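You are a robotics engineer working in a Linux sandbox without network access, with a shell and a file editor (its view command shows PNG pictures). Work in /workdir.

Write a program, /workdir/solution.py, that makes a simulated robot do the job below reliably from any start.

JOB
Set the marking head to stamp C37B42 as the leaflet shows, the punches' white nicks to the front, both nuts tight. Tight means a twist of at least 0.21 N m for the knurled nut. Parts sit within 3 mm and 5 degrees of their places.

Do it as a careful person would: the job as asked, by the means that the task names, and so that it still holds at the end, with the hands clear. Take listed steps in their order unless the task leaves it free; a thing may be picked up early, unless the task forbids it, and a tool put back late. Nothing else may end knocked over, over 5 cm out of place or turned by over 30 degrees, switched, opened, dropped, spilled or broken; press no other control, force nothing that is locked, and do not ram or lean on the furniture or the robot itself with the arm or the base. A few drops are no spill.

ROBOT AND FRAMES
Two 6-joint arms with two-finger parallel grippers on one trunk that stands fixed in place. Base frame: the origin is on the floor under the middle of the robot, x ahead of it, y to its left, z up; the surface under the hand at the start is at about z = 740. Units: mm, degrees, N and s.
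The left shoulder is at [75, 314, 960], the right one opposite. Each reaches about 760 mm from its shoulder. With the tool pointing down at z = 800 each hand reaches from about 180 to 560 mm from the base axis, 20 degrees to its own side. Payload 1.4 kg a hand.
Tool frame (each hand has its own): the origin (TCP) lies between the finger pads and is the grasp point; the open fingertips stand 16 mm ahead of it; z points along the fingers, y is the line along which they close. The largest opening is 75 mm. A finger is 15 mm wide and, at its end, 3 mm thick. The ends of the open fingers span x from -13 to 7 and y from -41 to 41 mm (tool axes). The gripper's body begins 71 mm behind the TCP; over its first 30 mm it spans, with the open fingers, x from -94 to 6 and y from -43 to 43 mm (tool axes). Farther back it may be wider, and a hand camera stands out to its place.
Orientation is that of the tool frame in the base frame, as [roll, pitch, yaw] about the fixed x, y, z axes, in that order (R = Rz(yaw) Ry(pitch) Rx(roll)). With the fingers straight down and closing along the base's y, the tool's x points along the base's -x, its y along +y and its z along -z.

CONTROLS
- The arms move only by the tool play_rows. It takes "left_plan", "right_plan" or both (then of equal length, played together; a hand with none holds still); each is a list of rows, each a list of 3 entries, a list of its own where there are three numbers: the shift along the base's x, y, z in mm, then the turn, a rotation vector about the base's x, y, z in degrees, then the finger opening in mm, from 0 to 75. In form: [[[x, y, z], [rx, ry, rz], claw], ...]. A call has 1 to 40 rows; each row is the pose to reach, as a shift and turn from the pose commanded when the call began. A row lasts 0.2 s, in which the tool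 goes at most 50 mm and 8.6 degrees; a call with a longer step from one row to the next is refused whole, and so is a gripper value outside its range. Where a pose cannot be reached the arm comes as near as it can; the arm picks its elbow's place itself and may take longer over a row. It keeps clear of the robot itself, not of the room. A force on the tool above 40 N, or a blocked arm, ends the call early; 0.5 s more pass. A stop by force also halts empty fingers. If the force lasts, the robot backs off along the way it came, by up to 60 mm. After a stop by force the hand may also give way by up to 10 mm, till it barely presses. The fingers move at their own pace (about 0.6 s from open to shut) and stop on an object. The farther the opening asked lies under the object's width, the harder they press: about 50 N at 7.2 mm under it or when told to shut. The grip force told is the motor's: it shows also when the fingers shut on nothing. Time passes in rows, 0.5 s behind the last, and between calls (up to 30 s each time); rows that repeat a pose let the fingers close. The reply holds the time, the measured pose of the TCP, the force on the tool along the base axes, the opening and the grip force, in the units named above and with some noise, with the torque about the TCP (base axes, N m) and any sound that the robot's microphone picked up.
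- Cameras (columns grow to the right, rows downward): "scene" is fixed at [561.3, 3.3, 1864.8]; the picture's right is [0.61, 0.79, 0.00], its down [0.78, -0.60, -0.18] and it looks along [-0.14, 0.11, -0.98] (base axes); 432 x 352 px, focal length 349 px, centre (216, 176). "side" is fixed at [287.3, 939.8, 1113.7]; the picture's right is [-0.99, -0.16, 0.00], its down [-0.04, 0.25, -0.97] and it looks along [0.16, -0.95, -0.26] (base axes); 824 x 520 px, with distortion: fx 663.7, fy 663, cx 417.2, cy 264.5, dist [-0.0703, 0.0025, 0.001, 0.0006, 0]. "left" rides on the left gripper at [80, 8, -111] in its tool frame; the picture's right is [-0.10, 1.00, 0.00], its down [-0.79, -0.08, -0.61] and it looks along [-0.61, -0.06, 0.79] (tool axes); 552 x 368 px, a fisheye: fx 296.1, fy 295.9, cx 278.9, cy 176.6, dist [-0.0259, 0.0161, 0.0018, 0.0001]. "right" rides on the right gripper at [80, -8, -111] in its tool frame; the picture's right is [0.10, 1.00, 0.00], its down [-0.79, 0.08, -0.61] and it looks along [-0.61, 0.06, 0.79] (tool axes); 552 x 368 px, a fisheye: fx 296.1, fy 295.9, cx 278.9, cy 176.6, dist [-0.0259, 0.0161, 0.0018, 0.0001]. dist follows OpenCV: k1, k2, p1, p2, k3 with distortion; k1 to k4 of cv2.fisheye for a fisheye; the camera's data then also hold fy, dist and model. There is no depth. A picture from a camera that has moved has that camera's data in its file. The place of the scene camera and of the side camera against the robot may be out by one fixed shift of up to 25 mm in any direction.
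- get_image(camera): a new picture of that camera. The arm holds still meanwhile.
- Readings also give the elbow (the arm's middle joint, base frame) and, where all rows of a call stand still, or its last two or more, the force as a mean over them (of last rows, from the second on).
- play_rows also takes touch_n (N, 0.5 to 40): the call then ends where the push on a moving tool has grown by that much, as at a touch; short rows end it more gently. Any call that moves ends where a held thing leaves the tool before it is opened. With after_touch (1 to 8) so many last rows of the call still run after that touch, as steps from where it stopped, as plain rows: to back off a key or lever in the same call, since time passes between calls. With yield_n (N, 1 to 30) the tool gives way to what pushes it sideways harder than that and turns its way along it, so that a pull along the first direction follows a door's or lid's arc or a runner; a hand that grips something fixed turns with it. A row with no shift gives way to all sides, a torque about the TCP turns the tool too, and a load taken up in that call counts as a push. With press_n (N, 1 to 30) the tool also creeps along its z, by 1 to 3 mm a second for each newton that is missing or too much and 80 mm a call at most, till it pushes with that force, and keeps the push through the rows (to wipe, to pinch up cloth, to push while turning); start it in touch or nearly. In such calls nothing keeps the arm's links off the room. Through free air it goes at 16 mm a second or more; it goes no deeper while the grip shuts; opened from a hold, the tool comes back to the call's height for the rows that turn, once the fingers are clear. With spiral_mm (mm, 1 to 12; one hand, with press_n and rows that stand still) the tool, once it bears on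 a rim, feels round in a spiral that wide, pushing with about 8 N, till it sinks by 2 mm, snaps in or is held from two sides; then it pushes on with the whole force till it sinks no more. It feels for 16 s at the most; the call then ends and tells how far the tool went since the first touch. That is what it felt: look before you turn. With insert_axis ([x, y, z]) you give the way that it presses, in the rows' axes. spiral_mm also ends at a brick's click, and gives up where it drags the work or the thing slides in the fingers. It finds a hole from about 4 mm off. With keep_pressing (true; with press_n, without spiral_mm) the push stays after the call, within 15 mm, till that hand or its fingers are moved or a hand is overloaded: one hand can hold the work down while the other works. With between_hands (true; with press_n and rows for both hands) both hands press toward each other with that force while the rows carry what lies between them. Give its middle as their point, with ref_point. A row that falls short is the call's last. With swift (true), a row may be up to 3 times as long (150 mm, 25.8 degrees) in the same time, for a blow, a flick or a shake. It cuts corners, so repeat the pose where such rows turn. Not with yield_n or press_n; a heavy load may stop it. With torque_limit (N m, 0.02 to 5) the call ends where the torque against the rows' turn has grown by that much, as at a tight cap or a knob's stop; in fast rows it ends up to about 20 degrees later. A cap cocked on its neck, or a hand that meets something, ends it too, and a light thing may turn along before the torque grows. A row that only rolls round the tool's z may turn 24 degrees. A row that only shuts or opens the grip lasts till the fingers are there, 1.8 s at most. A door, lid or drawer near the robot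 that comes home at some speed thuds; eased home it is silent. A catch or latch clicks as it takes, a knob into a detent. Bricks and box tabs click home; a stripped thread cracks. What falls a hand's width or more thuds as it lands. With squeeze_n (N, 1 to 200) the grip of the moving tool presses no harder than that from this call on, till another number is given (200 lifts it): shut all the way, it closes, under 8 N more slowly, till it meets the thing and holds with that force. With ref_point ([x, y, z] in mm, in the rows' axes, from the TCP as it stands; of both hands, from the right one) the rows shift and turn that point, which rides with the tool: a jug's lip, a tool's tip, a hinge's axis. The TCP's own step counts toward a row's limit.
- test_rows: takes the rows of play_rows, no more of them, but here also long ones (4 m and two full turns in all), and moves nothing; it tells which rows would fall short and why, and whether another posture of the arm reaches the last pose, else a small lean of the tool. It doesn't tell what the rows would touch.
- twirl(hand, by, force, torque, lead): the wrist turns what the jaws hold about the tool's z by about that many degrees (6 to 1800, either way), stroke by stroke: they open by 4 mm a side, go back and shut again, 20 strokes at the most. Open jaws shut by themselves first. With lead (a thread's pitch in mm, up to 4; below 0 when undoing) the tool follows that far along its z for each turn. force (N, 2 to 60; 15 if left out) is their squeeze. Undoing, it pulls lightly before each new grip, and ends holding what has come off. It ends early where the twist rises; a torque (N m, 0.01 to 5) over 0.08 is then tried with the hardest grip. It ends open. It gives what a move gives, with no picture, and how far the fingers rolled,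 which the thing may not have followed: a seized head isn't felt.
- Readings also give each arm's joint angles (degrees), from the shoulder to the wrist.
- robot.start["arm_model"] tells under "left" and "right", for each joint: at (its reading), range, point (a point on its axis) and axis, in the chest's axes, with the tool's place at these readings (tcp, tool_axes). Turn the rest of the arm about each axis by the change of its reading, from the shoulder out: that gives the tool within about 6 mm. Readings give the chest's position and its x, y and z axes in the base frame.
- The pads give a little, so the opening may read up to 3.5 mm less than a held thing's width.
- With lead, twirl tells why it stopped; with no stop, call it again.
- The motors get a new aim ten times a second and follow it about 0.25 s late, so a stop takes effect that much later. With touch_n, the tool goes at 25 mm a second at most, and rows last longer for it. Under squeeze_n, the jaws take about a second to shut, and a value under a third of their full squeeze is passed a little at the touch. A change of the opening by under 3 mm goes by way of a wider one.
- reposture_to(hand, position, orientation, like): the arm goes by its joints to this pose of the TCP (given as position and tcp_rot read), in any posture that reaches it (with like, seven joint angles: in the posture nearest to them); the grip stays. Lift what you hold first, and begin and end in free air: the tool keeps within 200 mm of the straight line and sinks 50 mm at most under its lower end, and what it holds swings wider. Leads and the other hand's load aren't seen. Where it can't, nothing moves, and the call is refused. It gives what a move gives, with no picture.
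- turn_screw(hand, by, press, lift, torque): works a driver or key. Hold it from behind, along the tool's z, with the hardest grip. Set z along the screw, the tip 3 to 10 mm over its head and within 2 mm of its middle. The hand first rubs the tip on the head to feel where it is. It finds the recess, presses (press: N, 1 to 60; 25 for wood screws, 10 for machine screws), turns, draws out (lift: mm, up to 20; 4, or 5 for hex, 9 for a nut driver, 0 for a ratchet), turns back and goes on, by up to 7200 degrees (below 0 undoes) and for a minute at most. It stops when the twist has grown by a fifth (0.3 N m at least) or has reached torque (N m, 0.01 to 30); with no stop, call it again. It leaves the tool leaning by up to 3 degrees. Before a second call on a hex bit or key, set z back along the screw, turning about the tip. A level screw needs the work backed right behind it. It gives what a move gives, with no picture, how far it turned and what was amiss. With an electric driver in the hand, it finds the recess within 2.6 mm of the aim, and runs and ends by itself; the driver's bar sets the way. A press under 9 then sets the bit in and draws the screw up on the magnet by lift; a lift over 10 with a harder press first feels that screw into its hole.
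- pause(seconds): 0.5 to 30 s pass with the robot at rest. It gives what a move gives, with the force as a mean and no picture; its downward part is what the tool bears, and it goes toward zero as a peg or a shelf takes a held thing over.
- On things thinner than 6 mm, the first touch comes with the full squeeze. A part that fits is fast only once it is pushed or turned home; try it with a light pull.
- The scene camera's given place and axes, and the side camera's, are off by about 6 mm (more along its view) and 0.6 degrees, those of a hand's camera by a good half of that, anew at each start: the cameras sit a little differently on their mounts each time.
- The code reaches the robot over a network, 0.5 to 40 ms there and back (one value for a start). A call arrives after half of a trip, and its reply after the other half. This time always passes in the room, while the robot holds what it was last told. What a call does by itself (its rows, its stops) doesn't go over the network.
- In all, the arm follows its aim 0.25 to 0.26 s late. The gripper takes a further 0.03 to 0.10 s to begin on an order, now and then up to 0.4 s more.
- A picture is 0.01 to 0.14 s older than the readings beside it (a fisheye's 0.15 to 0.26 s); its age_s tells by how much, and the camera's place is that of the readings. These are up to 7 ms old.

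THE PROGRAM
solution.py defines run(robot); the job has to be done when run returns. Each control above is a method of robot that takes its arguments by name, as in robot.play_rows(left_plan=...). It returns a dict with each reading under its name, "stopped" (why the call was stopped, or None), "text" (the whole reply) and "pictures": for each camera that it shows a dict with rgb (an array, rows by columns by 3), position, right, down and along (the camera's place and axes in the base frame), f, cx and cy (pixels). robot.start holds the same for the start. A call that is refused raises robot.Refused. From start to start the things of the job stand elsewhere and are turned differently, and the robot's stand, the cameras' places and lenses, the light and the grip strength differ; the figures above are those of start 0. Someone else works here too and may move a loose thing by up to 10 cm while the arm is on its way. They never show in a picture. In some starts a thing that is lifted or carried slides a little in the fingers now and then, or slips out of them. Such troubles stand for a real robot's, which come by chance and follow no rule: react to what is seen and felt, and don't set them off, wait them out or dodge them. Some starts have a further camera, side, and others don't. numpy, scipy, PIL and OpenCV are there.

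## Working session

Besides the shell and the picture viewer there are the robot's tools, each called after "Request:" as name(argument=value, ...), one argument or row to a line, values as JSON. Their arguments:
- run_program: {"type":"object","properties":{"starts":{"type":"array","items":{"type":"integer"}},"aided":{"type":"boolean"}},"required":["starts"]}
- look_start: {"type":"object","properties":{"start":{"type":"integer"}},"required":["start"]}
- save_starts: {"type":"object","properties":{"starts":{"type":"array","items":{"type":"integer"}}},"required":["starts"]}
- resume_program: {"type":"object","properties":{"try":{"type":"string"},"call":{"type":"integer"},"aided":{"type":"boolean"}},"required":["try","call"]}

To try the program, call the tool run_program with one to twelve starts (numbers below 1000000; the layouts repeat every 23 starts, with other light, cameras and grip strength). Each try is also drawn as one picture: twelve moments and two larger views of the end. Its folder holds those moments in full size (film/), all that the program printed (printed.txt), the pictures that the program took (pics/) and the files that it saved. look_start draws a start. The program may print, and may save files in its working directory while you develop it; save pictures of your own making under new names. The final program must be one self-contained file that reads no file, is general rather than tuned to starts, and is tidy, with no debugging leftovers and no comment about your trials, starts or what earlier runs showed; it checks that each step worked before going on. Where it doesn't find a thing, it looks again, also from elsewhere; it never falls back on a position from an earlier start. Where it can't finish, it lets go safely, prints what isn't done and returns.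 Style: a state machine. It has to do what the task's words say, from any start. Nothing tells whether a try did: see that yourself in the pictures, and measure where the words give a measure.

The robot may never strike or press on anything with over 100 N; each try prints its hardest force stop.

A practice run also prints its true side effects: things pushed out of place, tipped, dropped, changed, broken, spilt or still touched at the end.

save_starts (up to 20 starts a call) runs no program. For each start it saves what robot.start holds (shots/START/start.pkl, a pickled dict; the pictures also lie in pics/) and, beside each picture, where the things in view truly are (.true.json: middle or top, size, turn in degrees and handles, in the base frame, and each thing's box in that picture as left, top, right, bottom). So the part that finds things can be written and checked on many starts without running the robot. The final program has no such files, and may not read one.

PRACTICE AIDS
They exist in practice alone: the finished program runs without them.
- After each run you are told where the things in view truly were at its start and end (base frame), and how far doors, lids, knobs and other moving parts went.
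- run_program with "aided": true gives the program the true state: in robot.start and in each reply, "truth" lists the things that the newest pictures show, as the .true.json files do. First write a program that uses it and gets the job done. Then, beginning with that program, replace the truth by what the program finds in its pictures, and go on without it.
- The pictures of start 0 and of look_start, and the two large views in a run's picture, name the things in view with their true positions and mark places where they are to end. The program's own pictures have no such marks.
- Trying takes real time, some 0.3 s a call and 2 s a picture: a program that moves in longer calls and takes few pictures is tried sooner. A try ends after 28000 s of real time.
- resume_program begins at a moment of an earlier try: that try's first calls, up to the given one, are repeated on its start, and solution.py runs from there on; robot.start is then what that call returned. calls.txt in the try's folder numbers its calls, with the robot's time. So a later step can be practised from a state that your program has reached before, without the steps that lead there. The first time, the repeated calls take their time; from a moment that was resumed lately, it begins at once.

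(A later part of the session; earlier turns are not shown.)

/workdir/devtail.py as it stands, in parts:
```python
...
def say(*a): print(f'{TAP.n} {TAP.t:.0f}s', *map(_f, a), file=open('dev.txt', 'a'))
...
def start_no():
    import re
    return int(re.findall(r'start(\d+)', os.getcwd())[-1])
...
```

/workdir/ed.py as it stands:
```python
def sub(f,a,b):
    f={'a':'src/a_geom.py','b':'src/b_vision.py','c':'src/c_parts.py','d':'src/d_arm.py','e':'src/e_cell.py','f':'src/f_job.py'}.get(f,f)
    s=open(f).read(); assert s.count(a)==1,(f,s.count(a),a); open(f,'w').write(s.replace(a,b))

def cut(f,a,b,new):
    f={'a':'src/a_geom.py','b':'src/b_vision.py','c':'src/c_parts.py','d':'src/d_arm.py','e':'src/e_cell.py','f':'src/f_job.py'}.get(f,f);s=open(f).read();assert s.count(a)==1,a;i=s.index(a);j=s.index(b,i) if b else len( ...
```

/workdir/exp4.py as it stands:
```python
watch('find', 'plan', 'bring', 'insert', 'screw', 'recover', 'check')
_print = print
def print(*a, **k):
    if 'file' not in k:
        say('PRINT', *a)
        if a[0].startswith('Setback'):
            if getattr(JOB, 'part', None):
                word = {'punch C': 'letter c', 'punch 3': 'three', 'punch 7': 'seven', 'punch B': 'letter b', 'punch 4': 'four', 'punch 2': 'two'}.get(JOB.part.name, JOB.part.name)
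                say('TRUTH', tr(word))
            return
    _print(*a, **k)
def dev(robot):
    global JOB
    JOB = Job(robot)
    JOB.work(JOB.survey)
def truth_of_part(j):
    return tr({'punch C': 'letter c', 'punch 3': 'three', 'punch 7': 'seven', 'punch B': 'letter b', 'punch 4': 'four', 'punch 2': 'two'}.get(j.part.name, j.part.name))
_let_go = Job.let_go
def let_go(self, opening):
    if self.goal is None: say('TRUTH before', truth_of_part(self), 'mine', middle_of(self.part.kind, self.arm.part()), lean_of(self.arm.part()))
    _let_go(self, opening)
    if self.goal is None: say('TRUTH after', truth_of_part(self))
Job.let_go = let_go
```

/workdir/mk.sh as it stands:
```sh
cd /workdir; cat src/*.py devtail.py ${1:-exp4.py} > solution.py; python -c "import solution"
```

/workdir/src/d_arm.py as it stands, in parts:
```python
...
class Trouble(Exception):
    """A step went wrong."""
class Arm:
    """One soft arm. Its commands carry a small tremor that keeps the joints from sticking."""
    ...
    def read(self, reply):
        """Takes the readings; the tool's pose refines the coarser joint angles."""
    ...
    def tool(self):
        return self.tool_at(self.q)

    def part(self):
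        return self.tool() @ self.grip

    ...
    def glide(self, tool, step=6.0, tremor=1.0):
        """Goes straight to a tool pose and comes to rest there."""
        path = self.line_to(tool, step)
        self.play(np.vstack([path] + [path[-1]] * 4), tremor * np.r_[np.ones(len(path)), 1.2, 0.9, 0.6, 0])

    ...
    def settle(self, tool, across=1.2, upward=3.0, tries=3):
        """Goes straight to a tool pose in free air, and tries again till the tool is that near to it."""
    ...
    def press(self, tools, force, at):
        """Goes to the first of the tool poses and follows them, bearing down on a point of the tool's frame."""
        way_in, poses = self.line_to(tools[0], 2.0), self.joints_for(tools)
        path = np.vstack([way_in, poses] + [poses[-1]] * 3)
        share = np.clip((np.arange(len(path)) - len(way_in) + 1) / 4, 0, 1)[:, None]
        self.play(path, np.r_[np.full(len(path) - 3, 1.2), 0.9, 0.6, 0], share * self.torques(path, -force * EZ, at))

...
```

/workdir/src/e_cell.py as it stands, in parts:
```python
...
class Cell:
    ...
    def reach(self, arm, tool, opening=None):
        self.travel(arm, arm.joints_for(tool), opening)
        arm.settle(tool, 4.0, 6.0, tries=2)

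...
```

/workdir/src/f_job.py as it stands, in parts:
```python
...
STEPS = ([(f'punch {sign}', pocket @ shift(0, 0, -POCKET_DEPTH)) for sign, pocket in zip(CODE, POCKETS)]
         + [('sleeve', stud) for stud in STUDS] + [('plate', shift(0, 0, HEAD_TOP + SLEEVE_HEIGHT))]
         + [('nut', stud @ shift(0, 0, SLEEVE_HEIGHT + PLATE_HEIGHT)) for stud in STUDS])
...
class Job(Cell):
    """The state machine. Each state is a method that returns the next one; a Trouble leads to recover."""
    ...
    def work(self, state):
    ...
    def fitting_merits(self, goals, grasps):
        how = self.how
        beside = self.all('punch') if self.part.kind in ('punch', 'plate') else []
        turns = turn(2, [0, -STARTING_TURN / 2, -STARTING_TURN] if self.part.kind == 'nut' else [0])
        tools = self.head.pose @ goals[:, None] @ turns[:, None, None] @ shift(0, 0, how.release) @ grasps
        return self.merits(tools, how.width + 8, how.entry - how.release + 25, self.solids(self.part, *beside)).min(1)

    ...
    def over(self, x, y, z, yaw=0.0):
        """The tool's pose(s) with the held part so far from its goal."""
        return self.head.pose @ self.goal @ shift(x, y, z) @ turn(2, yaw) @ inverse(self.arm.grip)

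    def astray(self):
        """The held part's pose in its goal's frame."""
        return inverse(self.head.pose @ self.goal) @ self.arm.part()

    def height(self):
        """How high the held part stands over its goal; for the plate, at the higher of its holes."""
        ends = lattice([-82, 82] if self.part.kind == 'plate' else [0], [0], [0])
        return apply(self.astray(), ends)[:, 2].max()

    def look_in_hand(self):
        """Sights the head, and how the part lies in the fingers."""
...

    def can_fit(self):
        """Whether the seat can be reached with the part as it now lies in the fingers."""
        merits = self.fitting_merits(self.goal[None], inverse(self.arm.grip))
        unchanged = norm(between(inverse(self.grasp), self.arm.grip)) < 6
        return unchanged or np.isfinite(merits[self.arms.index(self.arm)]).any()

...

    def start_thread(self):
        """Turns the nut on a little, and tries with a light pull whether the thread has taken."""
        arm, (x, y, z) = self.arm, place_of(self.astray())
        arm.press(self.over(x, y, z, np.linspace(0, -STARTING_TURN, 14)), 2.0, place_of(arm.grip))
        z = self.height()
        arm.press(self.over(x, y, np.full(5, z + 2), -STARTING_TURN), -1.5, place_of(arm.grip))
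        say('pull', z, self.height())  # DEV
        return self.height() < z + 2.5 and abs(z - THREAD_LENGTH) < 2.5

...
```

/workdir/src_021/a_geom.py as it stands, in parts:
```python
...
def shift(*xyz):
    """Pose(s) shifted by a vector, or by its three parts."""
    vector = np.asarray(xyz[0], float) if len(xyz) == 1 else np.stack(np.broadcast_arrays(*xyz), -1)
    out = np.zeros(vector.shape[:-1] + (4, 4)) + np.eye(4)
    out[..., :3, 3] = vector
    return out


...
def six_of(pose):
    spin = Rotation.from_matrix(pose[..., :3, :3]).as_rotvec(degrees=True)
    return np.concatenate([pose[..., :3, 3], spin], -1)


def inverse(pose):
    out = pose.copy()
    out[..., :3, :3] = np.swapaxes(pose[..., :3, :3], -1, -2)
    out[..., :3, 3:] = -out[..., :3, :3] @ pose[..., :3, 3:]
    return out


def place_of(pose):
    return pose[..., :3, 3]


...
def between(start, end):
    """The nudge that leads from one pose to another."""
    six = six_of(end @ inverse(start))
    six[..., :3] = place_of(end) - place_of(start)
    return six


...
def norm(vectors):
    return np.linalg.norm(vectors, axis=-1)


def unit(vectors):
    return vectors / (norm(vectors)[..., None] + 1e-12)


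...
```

```bash
cd /workdir && python - <<'E'
from ed import *
cut('f','    def can_fit(self):','    def start_thread','''    def slid(self):
        return norm(between(inverse(self.grasp), self.arm.grip))

    def can_fit(self):
        """Whether the seat can be reached with the part as it now lies in the fingers."""
        merits = self.fitting_merits(self.goal[None], inverse(self.arm.grip))
        return self.slid() < 6 or np.isfinite(merits[self.arms.index(self.arm)]).any()

    def bring(self):
        if self.can_fit():
            self.reach(self.arm, self.over(0, 0, self.how.entry + 25))
            self.look_in_hand()
        return self.insert if self.can_fit() else self.put_aside

    def insert(self):
        """Bears lightly on the entry, in ever wider circles, till the part goes in."""
        arm, how = self.arm, self.how
        doubtful = self.stops or self.setbacks or self.slid() > 4
        for radius in (2, 3, 3, 4, 5, 6):
            if doubtful and self.part.kind == 'punch':
                arm.settle(self.over(0, -7, how.entry + 8))
                self.feel(0, 1.3, -7)
                self.rest_on_entry()
            arm.settle(self.over(0, 0, how.entry + 8))
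            self.look_in_hand()
            doubtful = self.feel(0, 1.3) or self.feel(radius, 1.8)
            if not doubtful:
                self.rest_on_entry()
            elif self.start_thread() if self.part.kind == 'nut' else self.slide_home():
                return self.release
        self.goal = None
        raise Trouble(f'the {self.part.name} does not go in')

    def feel(self, radius, force, y=0.0):
        """Bears down and circles; tells whether the part seems to have entered."""
        share = np.linspace(0, 1, 24 if radius else 7)
        way = radius * np.sin(np.pi * share) * np.exp(5j * np.pi * share)
        self.arm.press(self.over(way.real, y + way.imag, self.how.entry - 2), force, place_of(self.arm.grip))
        say('feel', radius, y, six_of(self.astray()), 'depth', self.how.entry - self.height(), truth_of_part(self) if self.part.kind == 'punch' else '')  # DEV
        depth = self.how.entry - self.height()
        return 0.1 < depth < 4 if self.part.kind == 'nut' else depth > 3

    def rest_on_entry(self):
        """The camera tells the part's distance least well; the height at which it rests corrects that."""
        arm = self.arm
        self.look_in_hand()
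        ray = unit(place_of(arm.grip) - place_of(arm.mount))
        slope = arm.tool()[2, :3] @ ray
        arm.grip = shift(ray * np.clip(self.how.entry - self.height(), -3, 5) * slope / (slope ** 2 + 0.15)) @ arm.grip

    def slide_home(self):
        """Lowers the part as far as the fingers can go with it; tells whether it got there."""
        self.arm.glide(self.over(*place_of(self.astray())[:2], self.how.release), 2.5, 1.2)
        say('in', self.height() - self.how.release, truth_of_part(self) if self.part.kind == 'punch' else '')  # DEV
        return self.height() < self.how.release + 3.5

''')
sub('f','''            doubtful = self.feel(0, 1.3) or self.feel(radius, 1.8)
            if not doubtful:
                self.rest_on_entry()
            elif self.start_thread() if self.part.kind == 'nut' else self.slide_home():
                return self.release
''','''            entered = self.feel(0, 1.3) or self.feel(radius, 1.8)
            if not entered:
                self.rest_on_entry()
            elif self.start_thread() if self.part.kind == 'nut' else self.slide_home():
                return self.release
            doubtful = entered
''')
E
cat > exp7.py <<'E'
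# deliberate drops, for practising the recovery
exec(open('/workdir/exp4.py').read())
_play = Arm.play
DROP = {}
def play(self, path, tremor=0.0, torque=0.0, opening=None):
    k = len(STEPS) - len(JOB.steps)
    if self.held and k in DROP and len(path) > 6:
        phase, share = DROP[k]
        if phase == 0:
            del DROP[k]; m = max(int(share * len(path)), 1)
            _play(self, np.asarray(path)[:m])
            say('DROP', self.held.name, place_of(self.part()))
            _play(self, [self.aim] * 2, opening=self.gap + 5); _play(self, [self.aim] * 3, opening=0)
            if self.gap < 5: raise Trouble('dev drop')
            return _play(self, np.asarray(path)[m - 1:])
        DROP[k] = phase - 1, share
    _play(self, path, tremor, torque, opening)
Arm.play = play
def dev(robot):
    global JOB
    rng = np.random.default_rng(start_no())
    for k in (rng.integers(6), rng.integers(6, 11)):
        phase = rng.integers(2); DROP[k] = phase, rng.uniform(0.1 if phase else 0.6, 1)
    JOB = Job(robot)
    JOB.work(JOB.survey)
E
sh mk.sh exp7.py; rm -rf src_026; cp -r src src_026
```

```text
(no output)
```

Request:
run_program(
  starts=[1,8,11,24,25,29,30,31,32,34,36,37],
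  aided=true,
)

```text
start 1: the program ran to its end; ended at 1518 s after 763 calls; force stops 0; side effects: none; picture: runs/026_start1/film.png
truly, at the start (base frame, mm): letter c punch middle [556.0, 246.0, 770.0], turned -76.0 degrees; figure three punch middle [596.0, 298.0, 770.0], turned -76.0 degrees; figure seven punch middle [526.0, 363.0, 770.0], turned -76.0 degrees; letter b punch middle [546.0, 285.0, 770.0], turned -76.0 degrees; figure four punch middle [606.0, 259.0, 770.0], turned -76.0 degrees; figure two punch middle [587.0, 337.0, 770.0], turned -76.0 degrees; stripper plate middle [587.0, -274.0, 758.0], turned -89.0 degrees; buffer sleeve middle [400.0, -330.0, 748.0], turned -73.0 degrees; buffer sleeve middle [490.0, -121.0, 748.0], turned 62.0 degrees; knurled nut middle [423.0, -269.0, 747.0], turned 51.0 degrees; knurled nut middle [496.0, -240.0, 747.0], turned -66.0 degrees; figure eight punch middle [536.0, 324.0, 770.0], turned -76.0 degrees; figure one punch middle [577.0, 375.0, 770.0], turned -76.0 degrees; plate rest middle [587.0, -274.0, 747.0], turned -89.0 degrees; type block middle [571.0, 292.0, 750.0], turned -76.0 degrees
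truly, at the end (base frame, mm): letter c punch middle [505.0, -49.0, 808.0], turned -90.0 degrees; figure three punch middle [505.0, -29.0, 808.0], turned -90.0 degrees; figure seven punch middle [505.0, -10.0, 808.0], turned -90.0 degrees; letter b punch middle [505.0, 10.0, 808.0], turned -90.0 degrees; figure four punch middle [505.0, 30.0, 808.0], turned -90.0 degrees; figure two punch middle [505.0, 49.0, 808.0], turned -90.0 degrees; stripper plate middle [505.0, 0.0, 826.0], turned -90.0 degrees; buffer sleeve middle [505.0, -81.0, 814.0], turned -66.0 degrees; buffer sleeve middle [505.0, 82.0, 814.0], turned 62.0 degrees; knurled nut middle [505.0, -82.0, 837.0], turned 87.0 degrees; knurled nut middle [505.0, 82.0, 837.0], turned -26.0 degrees; figure eight punch middle [536.0, 324.0, 770.0], turned -75.0 degrees; figure one punch middle [577.0, 375.0, 770.0], turned -76.0 degrees; type block middle [571.0, 292.0, 750.0], turned -76.0 degrees
The head is set to C37B42, and both nuts are tight.

start 8: the program ran to its end; ended at 2345 s after 1143 calls; force stops 0; side effects: none; picture: runs/026_start8/film.png
truly, at the start (base frame, mm): letter c punch middle [423.0, 207.0, 770.0], turned -94.0 degrees; figure three punch middle [478.0, 243.0, 770.0], turned -94.0 degrees; figure seven punch middle [431.0, 326.0, 770.0], turned -94.0 degrees; letter b punch middle [426.0, 247.0, 770.0], turned -94.0 degrees; figure four punch middle [475.0, 203.0, 770.0], turned -94.0 degrees; figure two punch middle [480.0, 283.0, 770.0], turned -94.0 degrees; stripper plate middle [606.0, -214.0, 758.0], turned -71.0 degrees; buffer sleeve middle [402.0, -4.0, 748.0], turned 25.0 degrees; buffer sleeve middle [585.0, 99.0, 748.0], turned -108.0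 degrees; knurled nut middle [362.0, -271.0, 747.0], turned 167.0 degrees; knurled nut middle [606.0, -371.0, 747.0], turned -67.0 degrees; figure eight punch middle [428.0, 287.0, 770.0], turned -94.0 degrees; figure one punch middle [483.0, 323.0, 770.0], turned -94.0 degrees; type block middle [452.0, 245.0, 750.0], turned -94.0 degrees; letter h punch middle [421.0, 167.0, 770.0], turned -94.0 degrees; figure five punch middle [473.0, 163.0, 770.0], turned -94.0 degrees
truly, at the end (base frame, mm): letter c punch middle [505.0, -49.0, 808.0], turned -90.0 degrees; figure three punch middle [505.0, -29.0, 808.0], turned -90.0 degrees; figure seven punch middle [505.0, -9.0, 808.0], turned -90.0 degrees; letter b punch middle [505.0, 10.0, 808.0], turned -90.0 degrees; figure four punch middle [505.0, 30.0, 808.0], turned -89.0 degrees; figure two punch middle [505.0, 49.0, 808.0], turned -90.0 degrees; stripper plate middle [505.0, 0.0, 826.0], turned -90.0 degrees; buffer sleeve middle [505.0, -82.0, 814.0], turned -4.0 degrees; buffer sleeve middle [505.0, 82.0, 814.0], turned -101.0 degrees; knurled nut middle [505.0, 82.0, 837.0], turned -136.0 degrees; knurled nut middle [505.0, -82.0, 837.0], turned -39.0 degrees; figure eight punch middle [428.0, 287.0, 770.0], turned -94.0 degrees; figure one punch middle [482.0, 323.0, 770.0], turned -94.0 degrees; type block middle [451.0, 245.0, 750.0], turned -94.0 degrees; letter h punch middle [420.0, 167.0, 770.0], turned -94.0 degrees; figure five punch middle [472.0, 164.0, 770.0], turned -94.0 degrees
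The head is set to C37B42, and both nuts are tight.

start 11: the program ran to its end; ended at 585 s after 235 calls; force stops 0; side effects: none; picture: runs/026_start11/film.png
truly, at the start (base frame, mm): letter c punch middle [437.0, 154.0, 770.0], turned -83.0 degrees; figure three punch middle [483.0, 200.0, 770.0], turned -83.0 degrees; figure seven punch middle [421.0, 273.0, 770.0], turned -83.0 degrees; letter b punch middle [432.0, 194.0, 770.0], turned -83.0 degrees; figure four punch middle [488.0, 161.0, 770.0], turned -83.0 degrees; figure two punch middle [478.0, 240.0, 770.0], turned -83.0 degrees; stripper plate middle [615.0, -212.0, 758.0], turned -89.0 degrees; buffer sleeve middle [562.0, 199.0, 748.0], turned -125.0 degrees; buffer sleeve middle [649.0, -60.0, 748.0], turned 54.0 degrees; knurled nut middle [462.0, -282.0, 747.0], turned -4.0 degrees; knurled nut middle [509.0, -360.0, 747.0], turned 77.0 degrees; figure one punch middle [473.0, 280.0, 770.0], turned -83.0 degrees; figure eight punch middle [426.0, 233.0, 770.0], turned -83.0 degrees; type block middle [457.0, 197.0, 750.0], turned -83.0 degrees
truly, at the end (base frame, mm): letter c punch middle [679.0, -14.0, 748.0], turned -2.0 degrees; figure three punch middle [483.0, 200.0, 770.0], turned -83.0 degrees; figure seven punch middle [421.0, 273.0, 770.0], turned -83.0 degrees; letter b punch middle [431.0, 194.0, 770.0], turned -83.0 degrees; figure four punch middle [488.0, 161.0, 770.0], turned -83.0 degrees; figure two punch middle [478.0, 240.0, 770.0], turned -83.0 degrees; stripper plate middle [615.0, -212.0, 758.0], turned -89.0 degrees; buffer sleeve middle [562.0, 199.0, 748.0], turned -125.0 degrees; buffer sleeve middle [689.0, -183.0, 748.0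], turned 147.0 degrees; knurled nut middle [462.0, -282.0, 747.0], turned -4.0 degrees; knurled nut middle [509.0, -360.0, 747.0], turned 77.0 degrees; figure eight punch middle [426.0, 233.0, 770.0], turned -83.0 degrees; figure one punch middle [473.0, 280.0, 770.0], turned -83.0 degrees; type block middle [457.0, 197.0, 750.0], turned -83.0 degrees; letter h punch middle [442.0, 114.0, 770.0], turned -83.0 degrees; figure five punch middle [493.0, 121.0, 770.0], turned -83.0 degrees
Not done: punch C, punch 3, punch 7, punch B, punch 4, punch 2, sleeve, sleeve, plate, nut, nut.

start 24: the program ran to its end; ended at 1622 s after 813 calls; force stops 0; side effects: none; picture: runs/026_start24/film.png
truly, at the start (base frame, mm): letter c punch middle [556.0, 246.0, 770.0], turned -76.0 degrees; figure three punch middle [596.0, 298.0, 770.0], turned -76.0 degrees; figure seven punch middle [526.0, 363.0, 770.0], turned -76.0 degrees; letter b punch middle [546.0, 285.0, 770.0], turned -76.0 degrees; figure four punch middle [606.0, 259.0, 770.0], turned -76.0 degrees; figure two punch middle [587.0, 337.0, 770.0], turned -76.0 degrees; stripper plate middle [587.0, -274.0, 758.0], turned -89.0 degrees; buffer sleeve middle [400.0, -330.0, 748.0], turned -73.0 degrees; buffer sleeve middle [490.0, -121.0, 748.0], turned 62.0 degrees; knurled nut middle [423.0, -269.0, 747.0], turned 51.0 degrees; knurled nut middle [496.0, -240.0, 747.0], turned -66.0 degrees; figure eight punch middle [536.0, 324.0, 770.0], turned -76.0 degrees; figure one punch middle [577.0, 375.0, 770.0], turned -76.0 degrees; plate rest middle [587.0, -274.0, 747.0], turned -89.0 degrees; type block middle [571.0, 292.0, 750.0], turned -76.0 degrees
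truly, at the end (base frame, mm): letter c punch middle [505.0, -49.0, 808.0], turned -90.0 degrees; figure three punch middle [505.0, -29.0, 808.0], turned -90.0 degrees; figure seven punch middle [505.0, -9.0, 808.0], turned -90.0 degrees; letter b punch middle [505.0, 10.0, 808.0], turned -90.0 degrees; figure four punch middle [505.0, 30.0, 808.0], turned -90.0 degrees; figure two punch middle [505.0, 49.0, 808.0], turned -91.0 degrees; stripper plate middle [505.0, -1.0, 826.0], turned -90.0 degrees; buffer sleeve middle [505.0, -82.0, 814.0], turned -66.0 degrees; buffer sleeve middle [506.0, 82.0, 814.0], turned 80.0 degrees; knurled nut middle [505.0, -82.0, 837.0], turned 88.0 degrees; knurled nut middle [505.0, 82.0, 837.0], turned -24.0 degrees; figure eight punch middle [536.0, 324.0, 770.0], turned -76.0 degrees; figure one punch middle [577.0, 375.0, 770.0], turned -76.0 degrees; type block middle [571.0, 292.0, 750.0], turned -76.0 degrees
The head is set to C37B42, and both nuts are tight.

start 25: the program ran to its end; ended at 406 s after 186 calls; force stops 0; side effects: type b is still touched; picture: runs/026_start25/film.png
truly, at the start (base frame, mm): letter c punch middle [410.0, 302.0, 770.0], turned -114.0 degrees; figure three punch middle [474.0, 317.0, 770.0], turned -114.0 degrees; figure seven punch middle [459.0, 412.0, 770.0], turned -114.0 degrees; letter b punch middle [427.0, 339.0, 770.0], turned -114.0 degrees; figure four punch middle [458.0, 281.0, 770.0], turned -114.0 degrees; figure two punch middle [490.0, 354.0, 770.0], turned -114.0 degrees; stripper plate middle [578.0, -97.0, 758.0], turned -85.0 degrees; buffer sleeve middle [404.0, 90.0, 748.0], turned -169.0 degrees; buffer sleeve middle [426.0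, -34.0, 748.0], turned 23.0 degrees; knurled nut middle [409.0, -207.0, 747.0], turned -55.0 degrees; knurled nut middle [478.0, -284.0, 747.0], turned -113.0 degrees; figure eight punch middle [443.0, 375.0, 770.0], turned -114.0 degrees; letter h punch middle [394.0, 265.0, 770.0], turned -114.0 degrees; type block middle [450.0, 328.0, 750.0], turned -114.0 degrees; figure one punch middle [507.0, 391.0, 770.0], turned -114.0 degrees; plate rest middle [578.0, -97.0, 747.0], turned -85.0 degrees
truly, at the end (base frame, mm): letter c punch middle [505.0, 51.0, 808.0], turned -89.0 degrees; figure three punch middle [505.0, 71.0, 808.0], turned -90.0 degrees; figure seven punch middle [505.0, 90.0, 808.0], turned -90.0 degrees; letter b punch middle [214.0, 376.0, 998.0], turned 177.0 degrees; figure four punch middle [458.0, 281.0, 770.0], turned -114.0 degrees; figure two punch middle [489.0, 356.0, 770.0], turned -114.0 degrees; stripper plate middle [578.0, -97.0, 758.0], turned -85.0 degrees; buffer sleeve middle [404.0, 90.0, 748.0], turned -169.0 degrees; buffer sleeve middle [426.0, -34.0, 748.0], turned 23.0 degrees; knurled nut middle [409.0, -207.0, 747.0], turned -55.0 degrees; knurled nut middle [478.0, -284.0, 747.0], turned -113.0 degrees; letter h punch middle [394.0, 265.0, 770.0], turned -114.0 degrees; figure eight punch middle [442.0, 375.0, 770.0], turned -115.0 degrees; type block middle [450.0, 328.0, 750.0], turned -114.0 degrees; figure five punch middle [442.0, 244.0, 770.0], turned -114.0 degrees; figure one punch middle [507.0, 391.0, 770.0], turned -114.0 degrees
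Not done: punch B, punch 4, punch 2, sleeve, sleeve, plate, nut, nut.

start 29: the program ran to its end; ended at 1332 s after 653 calls; force stops 0; side effects: none; picture: runs/026_start29/film.png
truly, at the start (base frame, mm): letter c punch middle [516.0, 119.0, 770.0], turned -87.0 degrees; figure three punch middle [566.0, 161.0, 770.0], turned -87.0 degrees; figure seven punch middle [510.0, 239.0, 770.0], turned -87.0 degrees; letter b punch middle [514.0, 159.0, 770.0], turned -87.0 degrees; figure four punch middle [568.0, 121.0, 770.0], turned -87.0 degrees; figure two punch middle [564.0, 201.0, 770.0], turned -87.0 degrees; stripper plate middle [618.0, -311.0, 758.0], turned -64.0 degrees; buffer sleeve middle [476.0, -382.0, 748.0], turned 45.0 degrees; buffer sleeve middle [583.0, -97.0, 748.0], turned -116.0 degrees; knurled nut middle [492.0, -228.0, 747.0], turned -59.0 degrees; knurled nut middle [417.0, -319.0, 747.0], turned 100.0 degrees; letter h punch middle [518.0, 79.0, 770.0], turned -87.0 degrees; figure eight punch middle [512.0, 199.0, 770.0], turned -87.0 degrees; figure five punch middle [569.0, 81.0, 770.0], turned -87.0 degrees; figure one punch middle [562.0, 241.0, 770.0], turned -87.0 degrees; plate rest middle [618.0, -311.0, 747.0], turned -64.0 degrees
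truly, at the end (base frame, mm): letter c punch middle [505.0, -99.0, 808.0], turned -90.0 degrees; figure three punch middle [505.0, -79.0, 808.0], turned -90.0 degrees; figure seven punch middle [505.0, -59.0, 808.0], turned -90.0 degrees; letter b punch middle [505.0, -40.0, 808.0], turned -90.0 degrees; figure four punch middle [505.0, -21.0, 808.0], turned -90.0 degrees; figure two punch middle [505.0, -1.0, 808.0], turned -90.0 degrees; stripper plate middle [505.0, -50.0, 826.0], turned -90.0 degrees; buffer sleeve middle [505.0, -132.0, 814.0], turned 136.0 degrees; buffer sleeve middle [505.0, 32.0, 814.0], turned -75.0 degrees; knurled nut middle [505.0, 32.0, 837.0], turned -34.0 degrees; knurled nut middle [505.0, -132.0, 837.0], turned 130.0 degrees; figure eight punch middle [512.0, 199.0, 770.0], turned -87.0 degrees; figure one punch middle [562.0, 241.0, 770.0], turned -87.0 degrees
The head is set to C37B42, and both nuts are tight.

start 30: the program ran to its end; ended at 1291 s after 643 calls; force stops 0; side effects: none; picture: runs/026_start30/film.png
truly, at the start (base frame, mm): letter c punch middle [527.0, 235.0, 770.0], turned -76.0 degrees; figure three punch middle [568.0, 287.0, 770.0], turned -76.0 degrees; figure seven punch middle [498.0, 351.0, 770.0], turned -76.0 degrees; letter b punch middle [518.0, 274.0, 770.0], turned -76.0 degrees; figure four punch middle [578.0, 248.0, 770.0], turned -76.0 degrees; figure two punch middle [558.0, 325.0, 770.0], turned -76.0 degrees; stripper plate middle [583.0, -206.0, 758.0], turned -98.0 degrees; buffer sleeve middle [444.0, -215.0, 748.0], turned -106.0 degrees; buffer sleeve middle [474.0, -81.0, 748.0], turned -83.0 degrees; knurled nut middle [494.0, -273.0, 747.0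], turned -122.0 degrees; knurled nut middle [417.0, -264.0, 747.0], turned 102.0 degrees; figure eight punch middle [508.0, 313.0, 770.0], turned -76.0 degrees; plate rest middle [583.0, -206.0, 747.0], turned -98.0 degrees; figure one punch middle [548.0, 364.0, 770.0], turned -76.0 degrees; type block middle [543.0, 280.0, 750.0], turned -76.0 degrees
truly, at the end (base frame, mm): letter c punch middle [505.0, 1.0, 808.0], turned -90.0 degrees; figure three punch middle [505.0, 21.0, 808.0], turned -90.0 degrees; figure seven punch middle [505.0, 41.0, 808.0], turned -90.0 degrees; letter b punch middle [505.0, 60.0, 808.0], turned -90.0 degrees; figure four punch middle [505.0, 80.0, 808.0], turned -90.0 degrees; figure two punch middle [505.0, 99.0, 808.0], turned -90.0 degrees; stripper plate middle [504.0, 49.0, 826.0], turned -90.0 degrees; buffer sleeve middle [504.0, -32.0, 814.0], turned -74.0 degrees; buffer sleeve middle [505.0, 132.0, 814.0], turned -88.0 degrees; knurled nut middle [505.0, -32.0, 837.0], turned -80.0 degrees; knurled nut middle [505.0, 132.0, 837.0], turned -168.0 degrees; figure eight punch middle [508.0, 313.0, 770.0], turned -76.0 degrees; figure one punch middle [548.0, 364.0, 770.0], turned -76.0 degrees; type block middle [543.0, 280.0, 750.0], turned -76.0 degrees; letter h punch middle [537.0, 196.0, 770.0], turned -76.0 degrees
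The head is set to C37B42, and both nuts are tight.

start 31: the program ran to its end; ended at 5335 s after 2720 calls; force stops 0; side effects: none; picture: runs/026_start31/film.png
truly, at the start (base frame, mm): letter c punch middle [423.0, 207.0, 770.0], turned -94.0 degrees; figure three punch middle [478.0, 243.0, 770.0], turned -94.0 degrees; figure seven punch middle [431.0, 326.0, 770.0], turned -94.0 degrees; letter b punch middle [426.0, 247.0, 770.0], turned -94.0 degrees; figure four punch middle [475.0, 203.0, 770.0], turned -94.0 degrees; figure two punch middle [480.0, 283.0, 770.0], turned -94.0 degrees; stripper plate middle [606.0, -214.0, 758.0], turned -71.0 degrees; buffer sleeve middle [402.0, -4.0, 748.0], turned 25.0 degrees; buffer sleeve middle [585.0, 99.0, 748.0], turned -108.0 degrees; knurled nut middle [362.0, -271.0, 747.0], turned 167.0 degrees; knurled nut middle [606.0, -371.0, 747.0], turned -67.0 degrees; figure eight punch middle [428.0, 287.0, 770.0], turned -94.0 degrees; figure one punch middle [483.0, 323.0, 770.0], turned -94.0 degrees; letter h punch middle [421.0, 167.0, 770.0], turned -94.0 degrees; type block middle [452.0, 245.0, 750.0], turned -94.0 degrees; figure five punch middle [473.0, 163.0, 770.0], turned -94.0 degrees
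truly, at the end (base frame, mm): letter c punch middle [505.0, -49.0, 808.0], turned -90.0 degrees; figure three punch middle [505.0, -29.0, 808.0], turned -90.0 degrees; figure seven punch middle [505.0, -10.0, 808.0], turned -90.0 degrees; letter b punch middle [505.0, 10.0, 808.0], turned -90.0 degrees; figure four punch middle [505.0, 30.0, 808.0], turned -90.0 degrees; figure two punch middle [505.0, 49.0, 808.0], turned -90.0 degrees; stripper plate middle [505.0, 1.0, 826.0], turned -90.0 degrees; buffer sleeve middle [505.0, -82.0, 814.0], turned -4.0 degrees; buffer sleeve middle [506.0, 83.0, 814.0], turned -84.0 degrees; knurled nut middle [353.0, -271.0, 754.0], turned 99.0 degrees; knurled nut middle [505.0, -82.0, 837.0], turned -42.0 degrees; figure eight punch middle [428.0, 287.0, 770.0], turned -94.0 degrees; figure one punch middle [483.0, 323.0, 770.0], turned -94.0 degrees; type block middle [452.0, 245.0, 750.0], turned -94.0 degrees; letter h punch middle [420.0, 167.0, 770.0], turned -94.0 degrees; figure five punch middle [472.0, 164.0, 770.0], turned -94.0 degrees
Not done: nut.

start 32: the program ran to its end; ended at 2424 s after 1163 calls; force stops 0; side effects: none; picture: runs/026_start32/film.png
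truly, at the start (base frame, mm): letter c punch middle [464.0, 218.0, 770.0], turned -54.0 degrees; figure three punch middle [483.0, 281.0, 770.0], turned -54.0 degrees; figure seven punch middle [394.0, 316.0, 770.0], turned -54.0 degrees; letter b punch middle [440.0, 251.0, 770.0], turned -54.0 degrees; figure four punch middle [506.0, 248.0, 770.0], turned -54.0 degrees; figure two punch middle [459.0, 313.0, 770.0], turned -54.0 degrees; stripper plate middle [600.0, -235.0, 758.0], turned -96.0 degrees; buffer sleeve middle [643.0, -61.0, 748.0], turned -61.0 degrees; buffer sleeve middle [708.0, -145.0, 748.0], turned 12.0 degrees; knurled nut middle [358.0, -72.0, 747.0], turned 89.0 degrees; knurled nut middle [398.0, -302.0, 747.0], turned 77.0 degrees; figure one punch middle [436.0, 346.0, 770.0], turned -54.0 degrees; figure eight punch middle [417.0, 283.0, 770.0], turned -54.0 degrees; type block middle [462.0, 266.0, 750.0], turned -54.0 degrees; plate rest middle [600.0, -235.0, 747.0], turned -96.0 degrees; letter h punch middle [487.0, 185.0, 770.0], turned -54.0 degrees
truly, at the end (base frame, mm): letter c punch middle [505.0, 1.0, 808.0], turned -90.0 degrees; figure three punch middle [505.0, 21.0, 808.0], turned -90.0 degrees; figure seven punch middle [505.0, 40.0, 808.0], turned -90.0 degrees; letter b punch middle [505.0, 60.0, 808.0], turned -90.0 degrees; figure four punch middle [505.0, 80.0, 808.0], turned -90.0 degrees; figure two punch middle [505.0, 99.0, 808.0], turned -91.0 degrees; stripper plate middle [506.0, 51.0, 826.0], turned -90.0 degrees; buffer sleeve middle [506.0, 132.0, 814.0], turned -15.0 degrees; buffer sleeve middle [505.0, -32.0, 814.0], turned 167.0 degrees; knurled nut middle [505.0, -32.0, 837.0], turned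 83.0 degrees; knurled nut middle [505.0, 132.0, 837.0], turned 130.0 degrees; figure eight punch middle [417.0, 283.0, 770.0], turned -54.0 degrees; figure one punch middle [436.0, 346.0, 770.0], turned -54.0 degrees; type block middle [462.0, 266.0, 750.0], turned -54.0 degrees; letter h punch middle [487.0, 185.0, 770.0], turned -54.0 degrees; figure five punch middle [529.0, 216.0, 770.0], turned -54.0 degrees
The head is set to C37B42, and both nuts are tight.

start 34: the program ran to its end; ended at 961 s after 469 calls; force stops 0; side effects: none; picture: runs/026_start34/film.png
truly, at the start (base frame, mm): letter c punch middle [437.0, 154.0, 770.0], turned -83.0 degrees; figure three punch middle [483.0, 200.0, 770.0], turned -83.0 degrees; figure seven punch middle [421.0, 273.0, 770.0], turned -83.0 degrees; letter b punch middle [432.0, 193.0, 770.0], turned -83.0 degrees; figure four punch middle [488.0, 160.0, 770.0], turned -83.0 degrees; figure two punch middle [478.0, 240.0, 770.0], turned -83.0 degrees; stripper plate middle [615.0, -213.0, 758.0], turned -89.0 degrees; buffer sleeve middle [563.0, 199.0, 748.0], turned -125.0 degrees; buffer sleeve middle [649.0, -61.0, 748.0], turned 54.0 degrees; knurled nut middle [462.0, -282.0, 747.0], turned -4.0 degrees; knurled nut middle [509.0, -360.0, 747.0], turned 77.0 degrees; figure one punch middle [473.0, 279.0, 770.0], turned -83.0 degrees; figure eight punch middle [426.0, 233.0, 770.0], turned -83.0 degrees; type block middle [457.0, 197.0, 750.0], turned -83.0 degrees; letter h punch middle [442.0, 114.0, 770.0], turned -83.0 degrees
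truly, at the end (base frame, mm): letter c punch middle [505.0, -49.0, 808.0], turned -90.0 degrees; figure three punch middle [505.0, -29.0, 808.0], turned -90.0 degrees; figure seven punch middle [505.0, -10.0, 808.0], turned -90.0 degrees; letter b punch middle [505.0, 10.0, 808.0], turned -90.0 degrees; figure four punch middle [505.0, 30.0, 808.0], turned -90.0 degrees; figure two punch middle [505.0, 49.0, 808.0], turned -91.0 degrees; stripper plate middle [615.0, -213.0, 758.0], turned -89.0 degrees; buffer sleeve middle [505.0, -82.0, 814.0], turned 152.0 degrees; buffer sleeve middle [675.0, -22.0, 750.0], turned 117.0 degrees; knurled nut middle [462.0, -282.0, 747.0], turned -4.0 degrees; knurled nut middle [509.0, -360.0, 747.0], turned 77.0 degrees; figure eight punch middle [426.0, 233.0, 770.0], turned -83.0 degrees; figure one punch middle [473.0, 279.0, 770.0], turned -83.0 degrees; type block middle [457.0, 197.0, 750.0], turned -83.0 degrees; letter h punch middle [442.0, 114.0, 770.0], turned -83.0 degrees; figure five punch middle [493.0, 121.0, 770.0], turned -83.0 degrees
Not done: sleeve, plate, nut, nut.

start 36: the program ran to its end; ended at 1265 s after 659 calls; force stops 0; side effects: none; picture: runs/026_start36/film.png
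truly, at the start (base frame, mm): letter c punch middle [425.0, 166.0, 770.0], turned -70.0 degrees; figure three punch middle [459.0, 222.0, 770.0], turned -70.0 degrees; figure seven punch middle [383.0, 279.0, 770.0], turned -70.0 degrees; letter b punch middle [411.0, 204.0, 770.0], turned -70.0 degrees; figure four punch middle [473.0, 184.0, 770.0], turned -70.0 degrees; figure two punch middle [446.0, 259.0, 770.0], turned -70.0 degrees; stripper plate middle [633.0, -278.0, 758.0], turned -94.0 degrees; buffer sleeve middle [617.0, 86.0, 748.0], turned -8.0 degrees; buffer sleeve middle [434.0, -208.0, 748.0], turned -83.0 degrees; knurled nut middle [494.0, -235.0, 747.0], turned 162.0 degrees; knurled nut middle [605.0, -443.0, 747.0], turned 21.0 degrees; figure one punch middle [432.0, 297.0, 770.0], turned -70.0 degrees; figure eight punch middle [397.0, 241.0, 770.0], turned -70.0 degrees; type block middle [435.0, 213.0, 750.0], turned -70.0 degrees; letter h punch middle [438.0, 128.0, 770.0], turned -70.0 degrees; figure five punch middle [487.0, 147.0, 770.0], turned -70.0 degrees
truly, at the end (base frame, mm): letter c punch middle [505.0, -99.0, 808.0], turned -90.0 degrees; figure three punch middle [505.0, -79.0, 808.0], turned -90.0 degrees; figure seven punch middle [505.0, -60.0, 808.0], turned -90.0 degrees; letter b punch middle [505.0, -40.0, 808.0], turned -90.0 degrees; figure four punch middle [505.0, -20.0, 808.0], turned -90.0 degrees; figure two punch middle [505.0, -1.0, 808.0], turned -90.0 degrees; stripper plate middle [506.0, -50.0, 826.0], turned -90.0 degrees; buffer sleeve middle [505.0, 32.0, 814.0], turned -15.0 degrees; buffer sleeve middle [505.0, -132.0, 814.0], turned -91.0 degrees; knurled nut middle [505.0, 32.0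, 837.0], turned -159.0 degrees; knurled nut middle [505.0, -132.0, 837.0], turned 51.0 degrees; figure eight punch middle [397.0, 241.0, 770.0], turned -70.0 degrees; figure one punch middle [432.0, 297.0, 770.0], turned -70.0 degrees; type block middle [435.0, 213.0, 750.0], turned -70.0 degrees; letter h punch middle [438.0, 128.0, 770.0], turned -70.0 degrees; figure five punch middle [487.0, 147.0, 770.0], turned -70.0 degrees
The head is set to C37B42, and both nuts are tight.

start 37: the program ran to its end; ended at 1608 s after 833 calls; force stops 0; side effects: none; picture: runs/026_start37/film.png
truly, at the start (base frame, mm): letter c punch middle [460.0, 181.0, 770.0], turned -101.0 degrees; figure three punch middle [519.0, 211.0, 770.0], turned -101.0 degrees; figure seven punch middle [483.0, 299.0, 770.0], turned -101.0 degrees; letter b punch middle [468.0, 221.0, 770.0], turned -101.0 degrees; figure four punch middle [511.0, 171.0, 770.0], turned -101.0 degrees; figure two punch middle [527.0, 250.0, 770.0], turned -101.0 degrees; stripper plate middle [605.0, -273.0, 758.0], turned -108.0 degrees; buffer sleeve middle [408.0, -374.0, 748.0], turned 134.0 degrees; buffer sleeve middle [412.0, -37.0, 748.0], turned -108.0 degrees; knurled nut middle [416.0, -236.0, 747.0], turned -61.0 degrees; knurled nut middle [541.0, -437.0, 747.0], turned -130.0 degrees; figure eight punch middle [476.0, 260.0, 770.0], turned -101.0 degrees; letter h punch middle [453.0, 142.0, 770.0], turned -101.0 degrees; figure one punch middle [534.0, 289.0, 770.0], turned -101.0 degrees; figure five punch middle [504.0, 132.0, 770.0], turned -101.0 degrees; plate rest middle [605.0, -273.0, 747.0], turned -108.0 degrees
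truly, at the end (base frame, mm): 
Not done: nut.
```

```bash
cd /workdir && for s in 1 8 24 29 30 32 36; do echo == $s; grep -E "DROP|Setback|TRUTH \[|detour|TRUTH after" runs/026_start$s/dev.txt | grep -v "dev drop" | cut -c1-125 | head -24; done
```

```text
== 1
94 154s DROP punch 7 [534.7 341.6 821.8]
96 156s TRUTH [[[565.0 348.0 770.0] -77.0 90]]
108 178s plan punch 7 left detour lean 15.0 from top 105.0 merit -6.8 [542.8 345.2 766.0] 16 16
127 228s TRUTH after [[[366.0 3.0 750.0] 130.0 90]]
140 257s plan punch 7 right detour lean 50.0 from top -40.0 merit 2.1 [377.9 13.0 749.5] 16 16
162 310s TRUTH after [[[365.0 4.0 762.0] -120.0 0]]
383 707s DROP plate [501.7 2.0 884.6]
385 710s TRUTH [[[602.0 -9.0 744.0] -94.0 0] [[587.0 -275.0 747.0] -89.0 0]]
417 782s plan plate right detour lean 24.0 from top 24.0 merit 0.41 [599.4 -8.4 736.6] 39.2 19
435 832s TRUTH after [[[336.0 3.0 744.0] -70.0 0] [[587.0 -275.0 747.0] -89.0 0]]
== 8
139 231s DROP punch 4 [473.7 215.9 783.5]
141 234s TRUTH [[[476.0 203.0 770.0] -93.0 0]]
190 322s PRINT Setback: the left arm stopped: stopped in row 11 (left hand): the held thing left the tool; the commanded pose
190 322s TRUTH [[[488.0 283.0 769.0] -94.0 71]]
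203 341s plan punch 2 left detour lean -7.3 from top 65.0 merit 0.58 [465.3 296.1 758.7] 16 16
214 370s PRINT Setback: the left arm stopped: stopped in row 10 (left hand): the held thing left the tool; the commanded pose
214 370s TRUTH [[[529.0 247.0 748.0] 102.0 90]]
227 392s plan punch 2 left detour lean -0 from top 90.0 merit -2.9 [503.0 260.6 743.5] 20 16
254 457s TRUTH after [[[328.0 -43.0 748.0] 28.0 90]]
268 490s plan punch 2 left detour lean -15.0 from top 75.0 merit -0.47 [351.7 -26.8 752.1] 20 16
287 535s TRUTH after [[[329.0 -43.0 748.0] 18.0 90]]
301 568s plan punch 2 left detour lean -15.0 from top 75.0 merit -0.49 [356.4 -30.2 753.6] 20 16
320 614s TRUTH after [[[328.0 -42.0 748.0] 19.0 90]]
334 647s plan punch 2 left detour lean -15.0 from top 75.0 merit -0.49 [354.0 -30.8 752.8] 20 16
359 701s TRUTH after [[[329.0 -43.0 748.0] 19.0 90]]
373 734s plan punch 2 left detour lean -15.0 from top 75.0 merit -0.49 [354.9 -31.6 753.2] 20 16
398 786s TRUTH after [[[328.0 -42.0 748.0] 19.0 90]]
412 819s plan punch 2 left detour lean -15.0 from top 75.0 merit -0.49 [355.5 -28.5 753.9] 20 16
431 862s TRUTH after [[[329.0 -42.0 748.0] 18.0 90]]
445 894s plan punch 2 left detour lean -15.0 from top 75.0 merit -0.49 [355.4 -30.4 752.7] 20 16
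476 956s TRUTH after [[[327.0 -40.0 748.0] 19.0 90]]
490 988s plan punch 2 left detour lean -15.0 from top 75.0 merit -0.49 [354.2 -28.2 753.3] 20 16
498 1005s PRINT Setback: the punch 2 is not where it was.
498 1005s TRUTH [[[327.0 -40.0 748.0] 19.0 90]]
== 24
94 155s DROP punch 7 [552.9 140.8 833.6]
96 158s TRUTH [[[588.0 131.0 750.0] -109.0 90]]
108 178s plan punch 7 left detour lean 20.0 from top 110.0 merit -4.5 [563.4 138.3 747.2] 16 16
129 233s TRUTH after [[[367.0 4.0 750.0] 130.0 90]]
142 261s plan punch 7 right detour lean 50.0 from top -40.0 merit 2.1 [379.5 15.7 748.9] 16 16
146 273s PRINT Setback: the punch 7 is not where it was.
146 273s TRUTH [[[288.0 65.0 750.0] 126.0 90]]
191 352s PRINT Setback: neither arm can take the punch 7.
191 352s TRUTH [[[288.0 65.0 750.0] 126.0 90]]
226 434s plan punch 7 left detour lean 10.0 from top 100.0 merit -3.1 [302.0 75.3 755.7] 16 16
246 487s TRUTH after [[[367.0 6.0 750.0] 120.0 90]]
259 516s plan punch 7 right detour lean 50.0 from top -40.0 merit 2.1 [382.4 14.3 748.8] 16 16
282 571s TRUTH after [[[366.0 4.0 762.0] -140.0 0]]
444 863s DROP sleeve [479.0 -126.8 777.0]
446 866s TRUTH [[[505.0 -82.0 814.0] -66.0 0] [[485.0 -123.0 748.0] 61.0 0]]
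== 29
167 298s DROP punch 2 [538.5 58.4 843.2]
169 302s TRUTH [[[537.0 64.0 782.0] -82.0 0]]
182 325s plan punch 2 left detour lean 30.0 from top 30.0 merit 3.0 [536.6 57.2 758.4] 20 16
202 380s TRUTH after [[[365.0 4.0 762.0] -89.0 0]]
264 490s DROP sleeve [496.0 -322.1 819.9]
266 493s TRUTH [[[533.0 -320.0 748.0] 121.0 180] [[583.0 -97.0 748.0] -116.0 0]]
305 562s plan sleeve right detour lean 24.0 from top 24.0 merit 1.5 [582.1 -103.6 733.4] 22 18
320 606s TRUTH after [[[505.0 -132.0 814.0] 136.0 180] [[364.0 2.0 748.0] -85.0 0]]
== 30
48 82s DROP punch C [522.2 236.8 829.4]
50 84s TRUTH [[[526.0 233.0 770.0] -77.0 0]]
257 451s DROP sleeve [463.4 -80.3 776.9]
259 453s TRUTH [[[504.0 -32.0 814.0] -74.0 0] [[473.0 -79.0 748.0] -85.0 0]]
507 952s plan nut right detour lean 9.0 from top 9.0 merit 3.8 [412.5 -268.3 733.1] 29 19
526 999s TRUTH after [[[505.0 -32.0 837.0] -80.0 0] [[370.0 2.0 747.0] 142.0 0]]
== 32
161 276s PRINT Setback: the left arm stopped: stopped in row 14 (left hand): the held thing left the tool; the commanded pose
161 276s TRUTH [[[473.0 299.0 768.0] 130.0 90]]
174 298s plan punch 2 left detour lean -10.0 from top 80.0 merit -0.69 [441.0 313.4 765.6] 20 16
184 320s DROP punch 2 [434.9 312.9 783.1]
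186 323s TRUTH [[[469.0 300.0 768.0] 76.0 90]]
200 349s plan punch 2 left detour lean -15.0 from top 75.0 merit -0.9 [434.1 313.1 764.1] 20 16
219 400s TRUTH after [[[370.0 28.0 748.0] 29.0 90]]
232 429s plan punch 2 right detour lean 50.0 from top -40.0 merit 1.6 [382.9 40.2 749.2] 20 16
251 484s TRUTH after [[[364.0 31.0 762.0] -41.0 0]]
302 591s plan sleeve right detour lean 48.0 from top 48.0 merit 2.8 [707.7 -133.8 736.8] 22 18
316 618s DROP sleeve [620.4 -31.8 842.6]
318 620s TRUTH [[[643.0 -61.0 748.0] -61.0 0] [[698.0 -8.0 748.0] 151.0 180]]
332 654s plan sleeve right detour lean 54.0 from top 54.0 merit 1.8 [693.5 1.3 738.2] 22 18
341 670s PRINT Setback: the sleeve is not where it was.
341 670s TRUTH [[[643.0 -61.0 748.0] -61.0 0] [[698.0 -8.0 748.0] 151.0 180]]
348 689s plan sleeve right detour lean 54.0 from top 54.0 merit 1.5 [698.7 0.67 735.6] 22 18
357 712s PRINT Setback: the sleeve is not where it was.
357 712s TRUTH [[[643.0 -61.0 748.0] -61.0 0] [[698.0 -8.0 748.0] 151.0 180]]
364 732s plan sleeve right detour lean 54.0 from top 54.0 merit 1.2 [698.8 1.2 735.9] 22 18
373 754s PRINT Setback: the sleeve is not where it was.
373 754s TRUTH [[[643.0 -61.0 748.0] -61.0 0] [[698.0 -8.0 748.0] 151.0 180]]
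380 773s plan sleeve right detour lean 54.0 from top 54.0 merit 0.89 [698.8 1.9 735.3] 22 18
392 801s PRINT Setback: the sleeve is not where it was.
392 801s TRUTH [[[643.0 -61.0 748.0] -61.0 0] [[698.0 -8.0 748.0] 151.0 180]]
== 36
100 178s DROP punch 7 [376.0 290.2 796.1]
102 181s TRUTH [[[383.0 278.0 770.0] -70.0 0]]
253 461s DROP sleeve [432.7 -197.7 785.8]
255 463s TRUTH [[[617.0 86.0 748.0] -8.0 0] [[430.0 -210.0 748.0] -84.0 0]]
```

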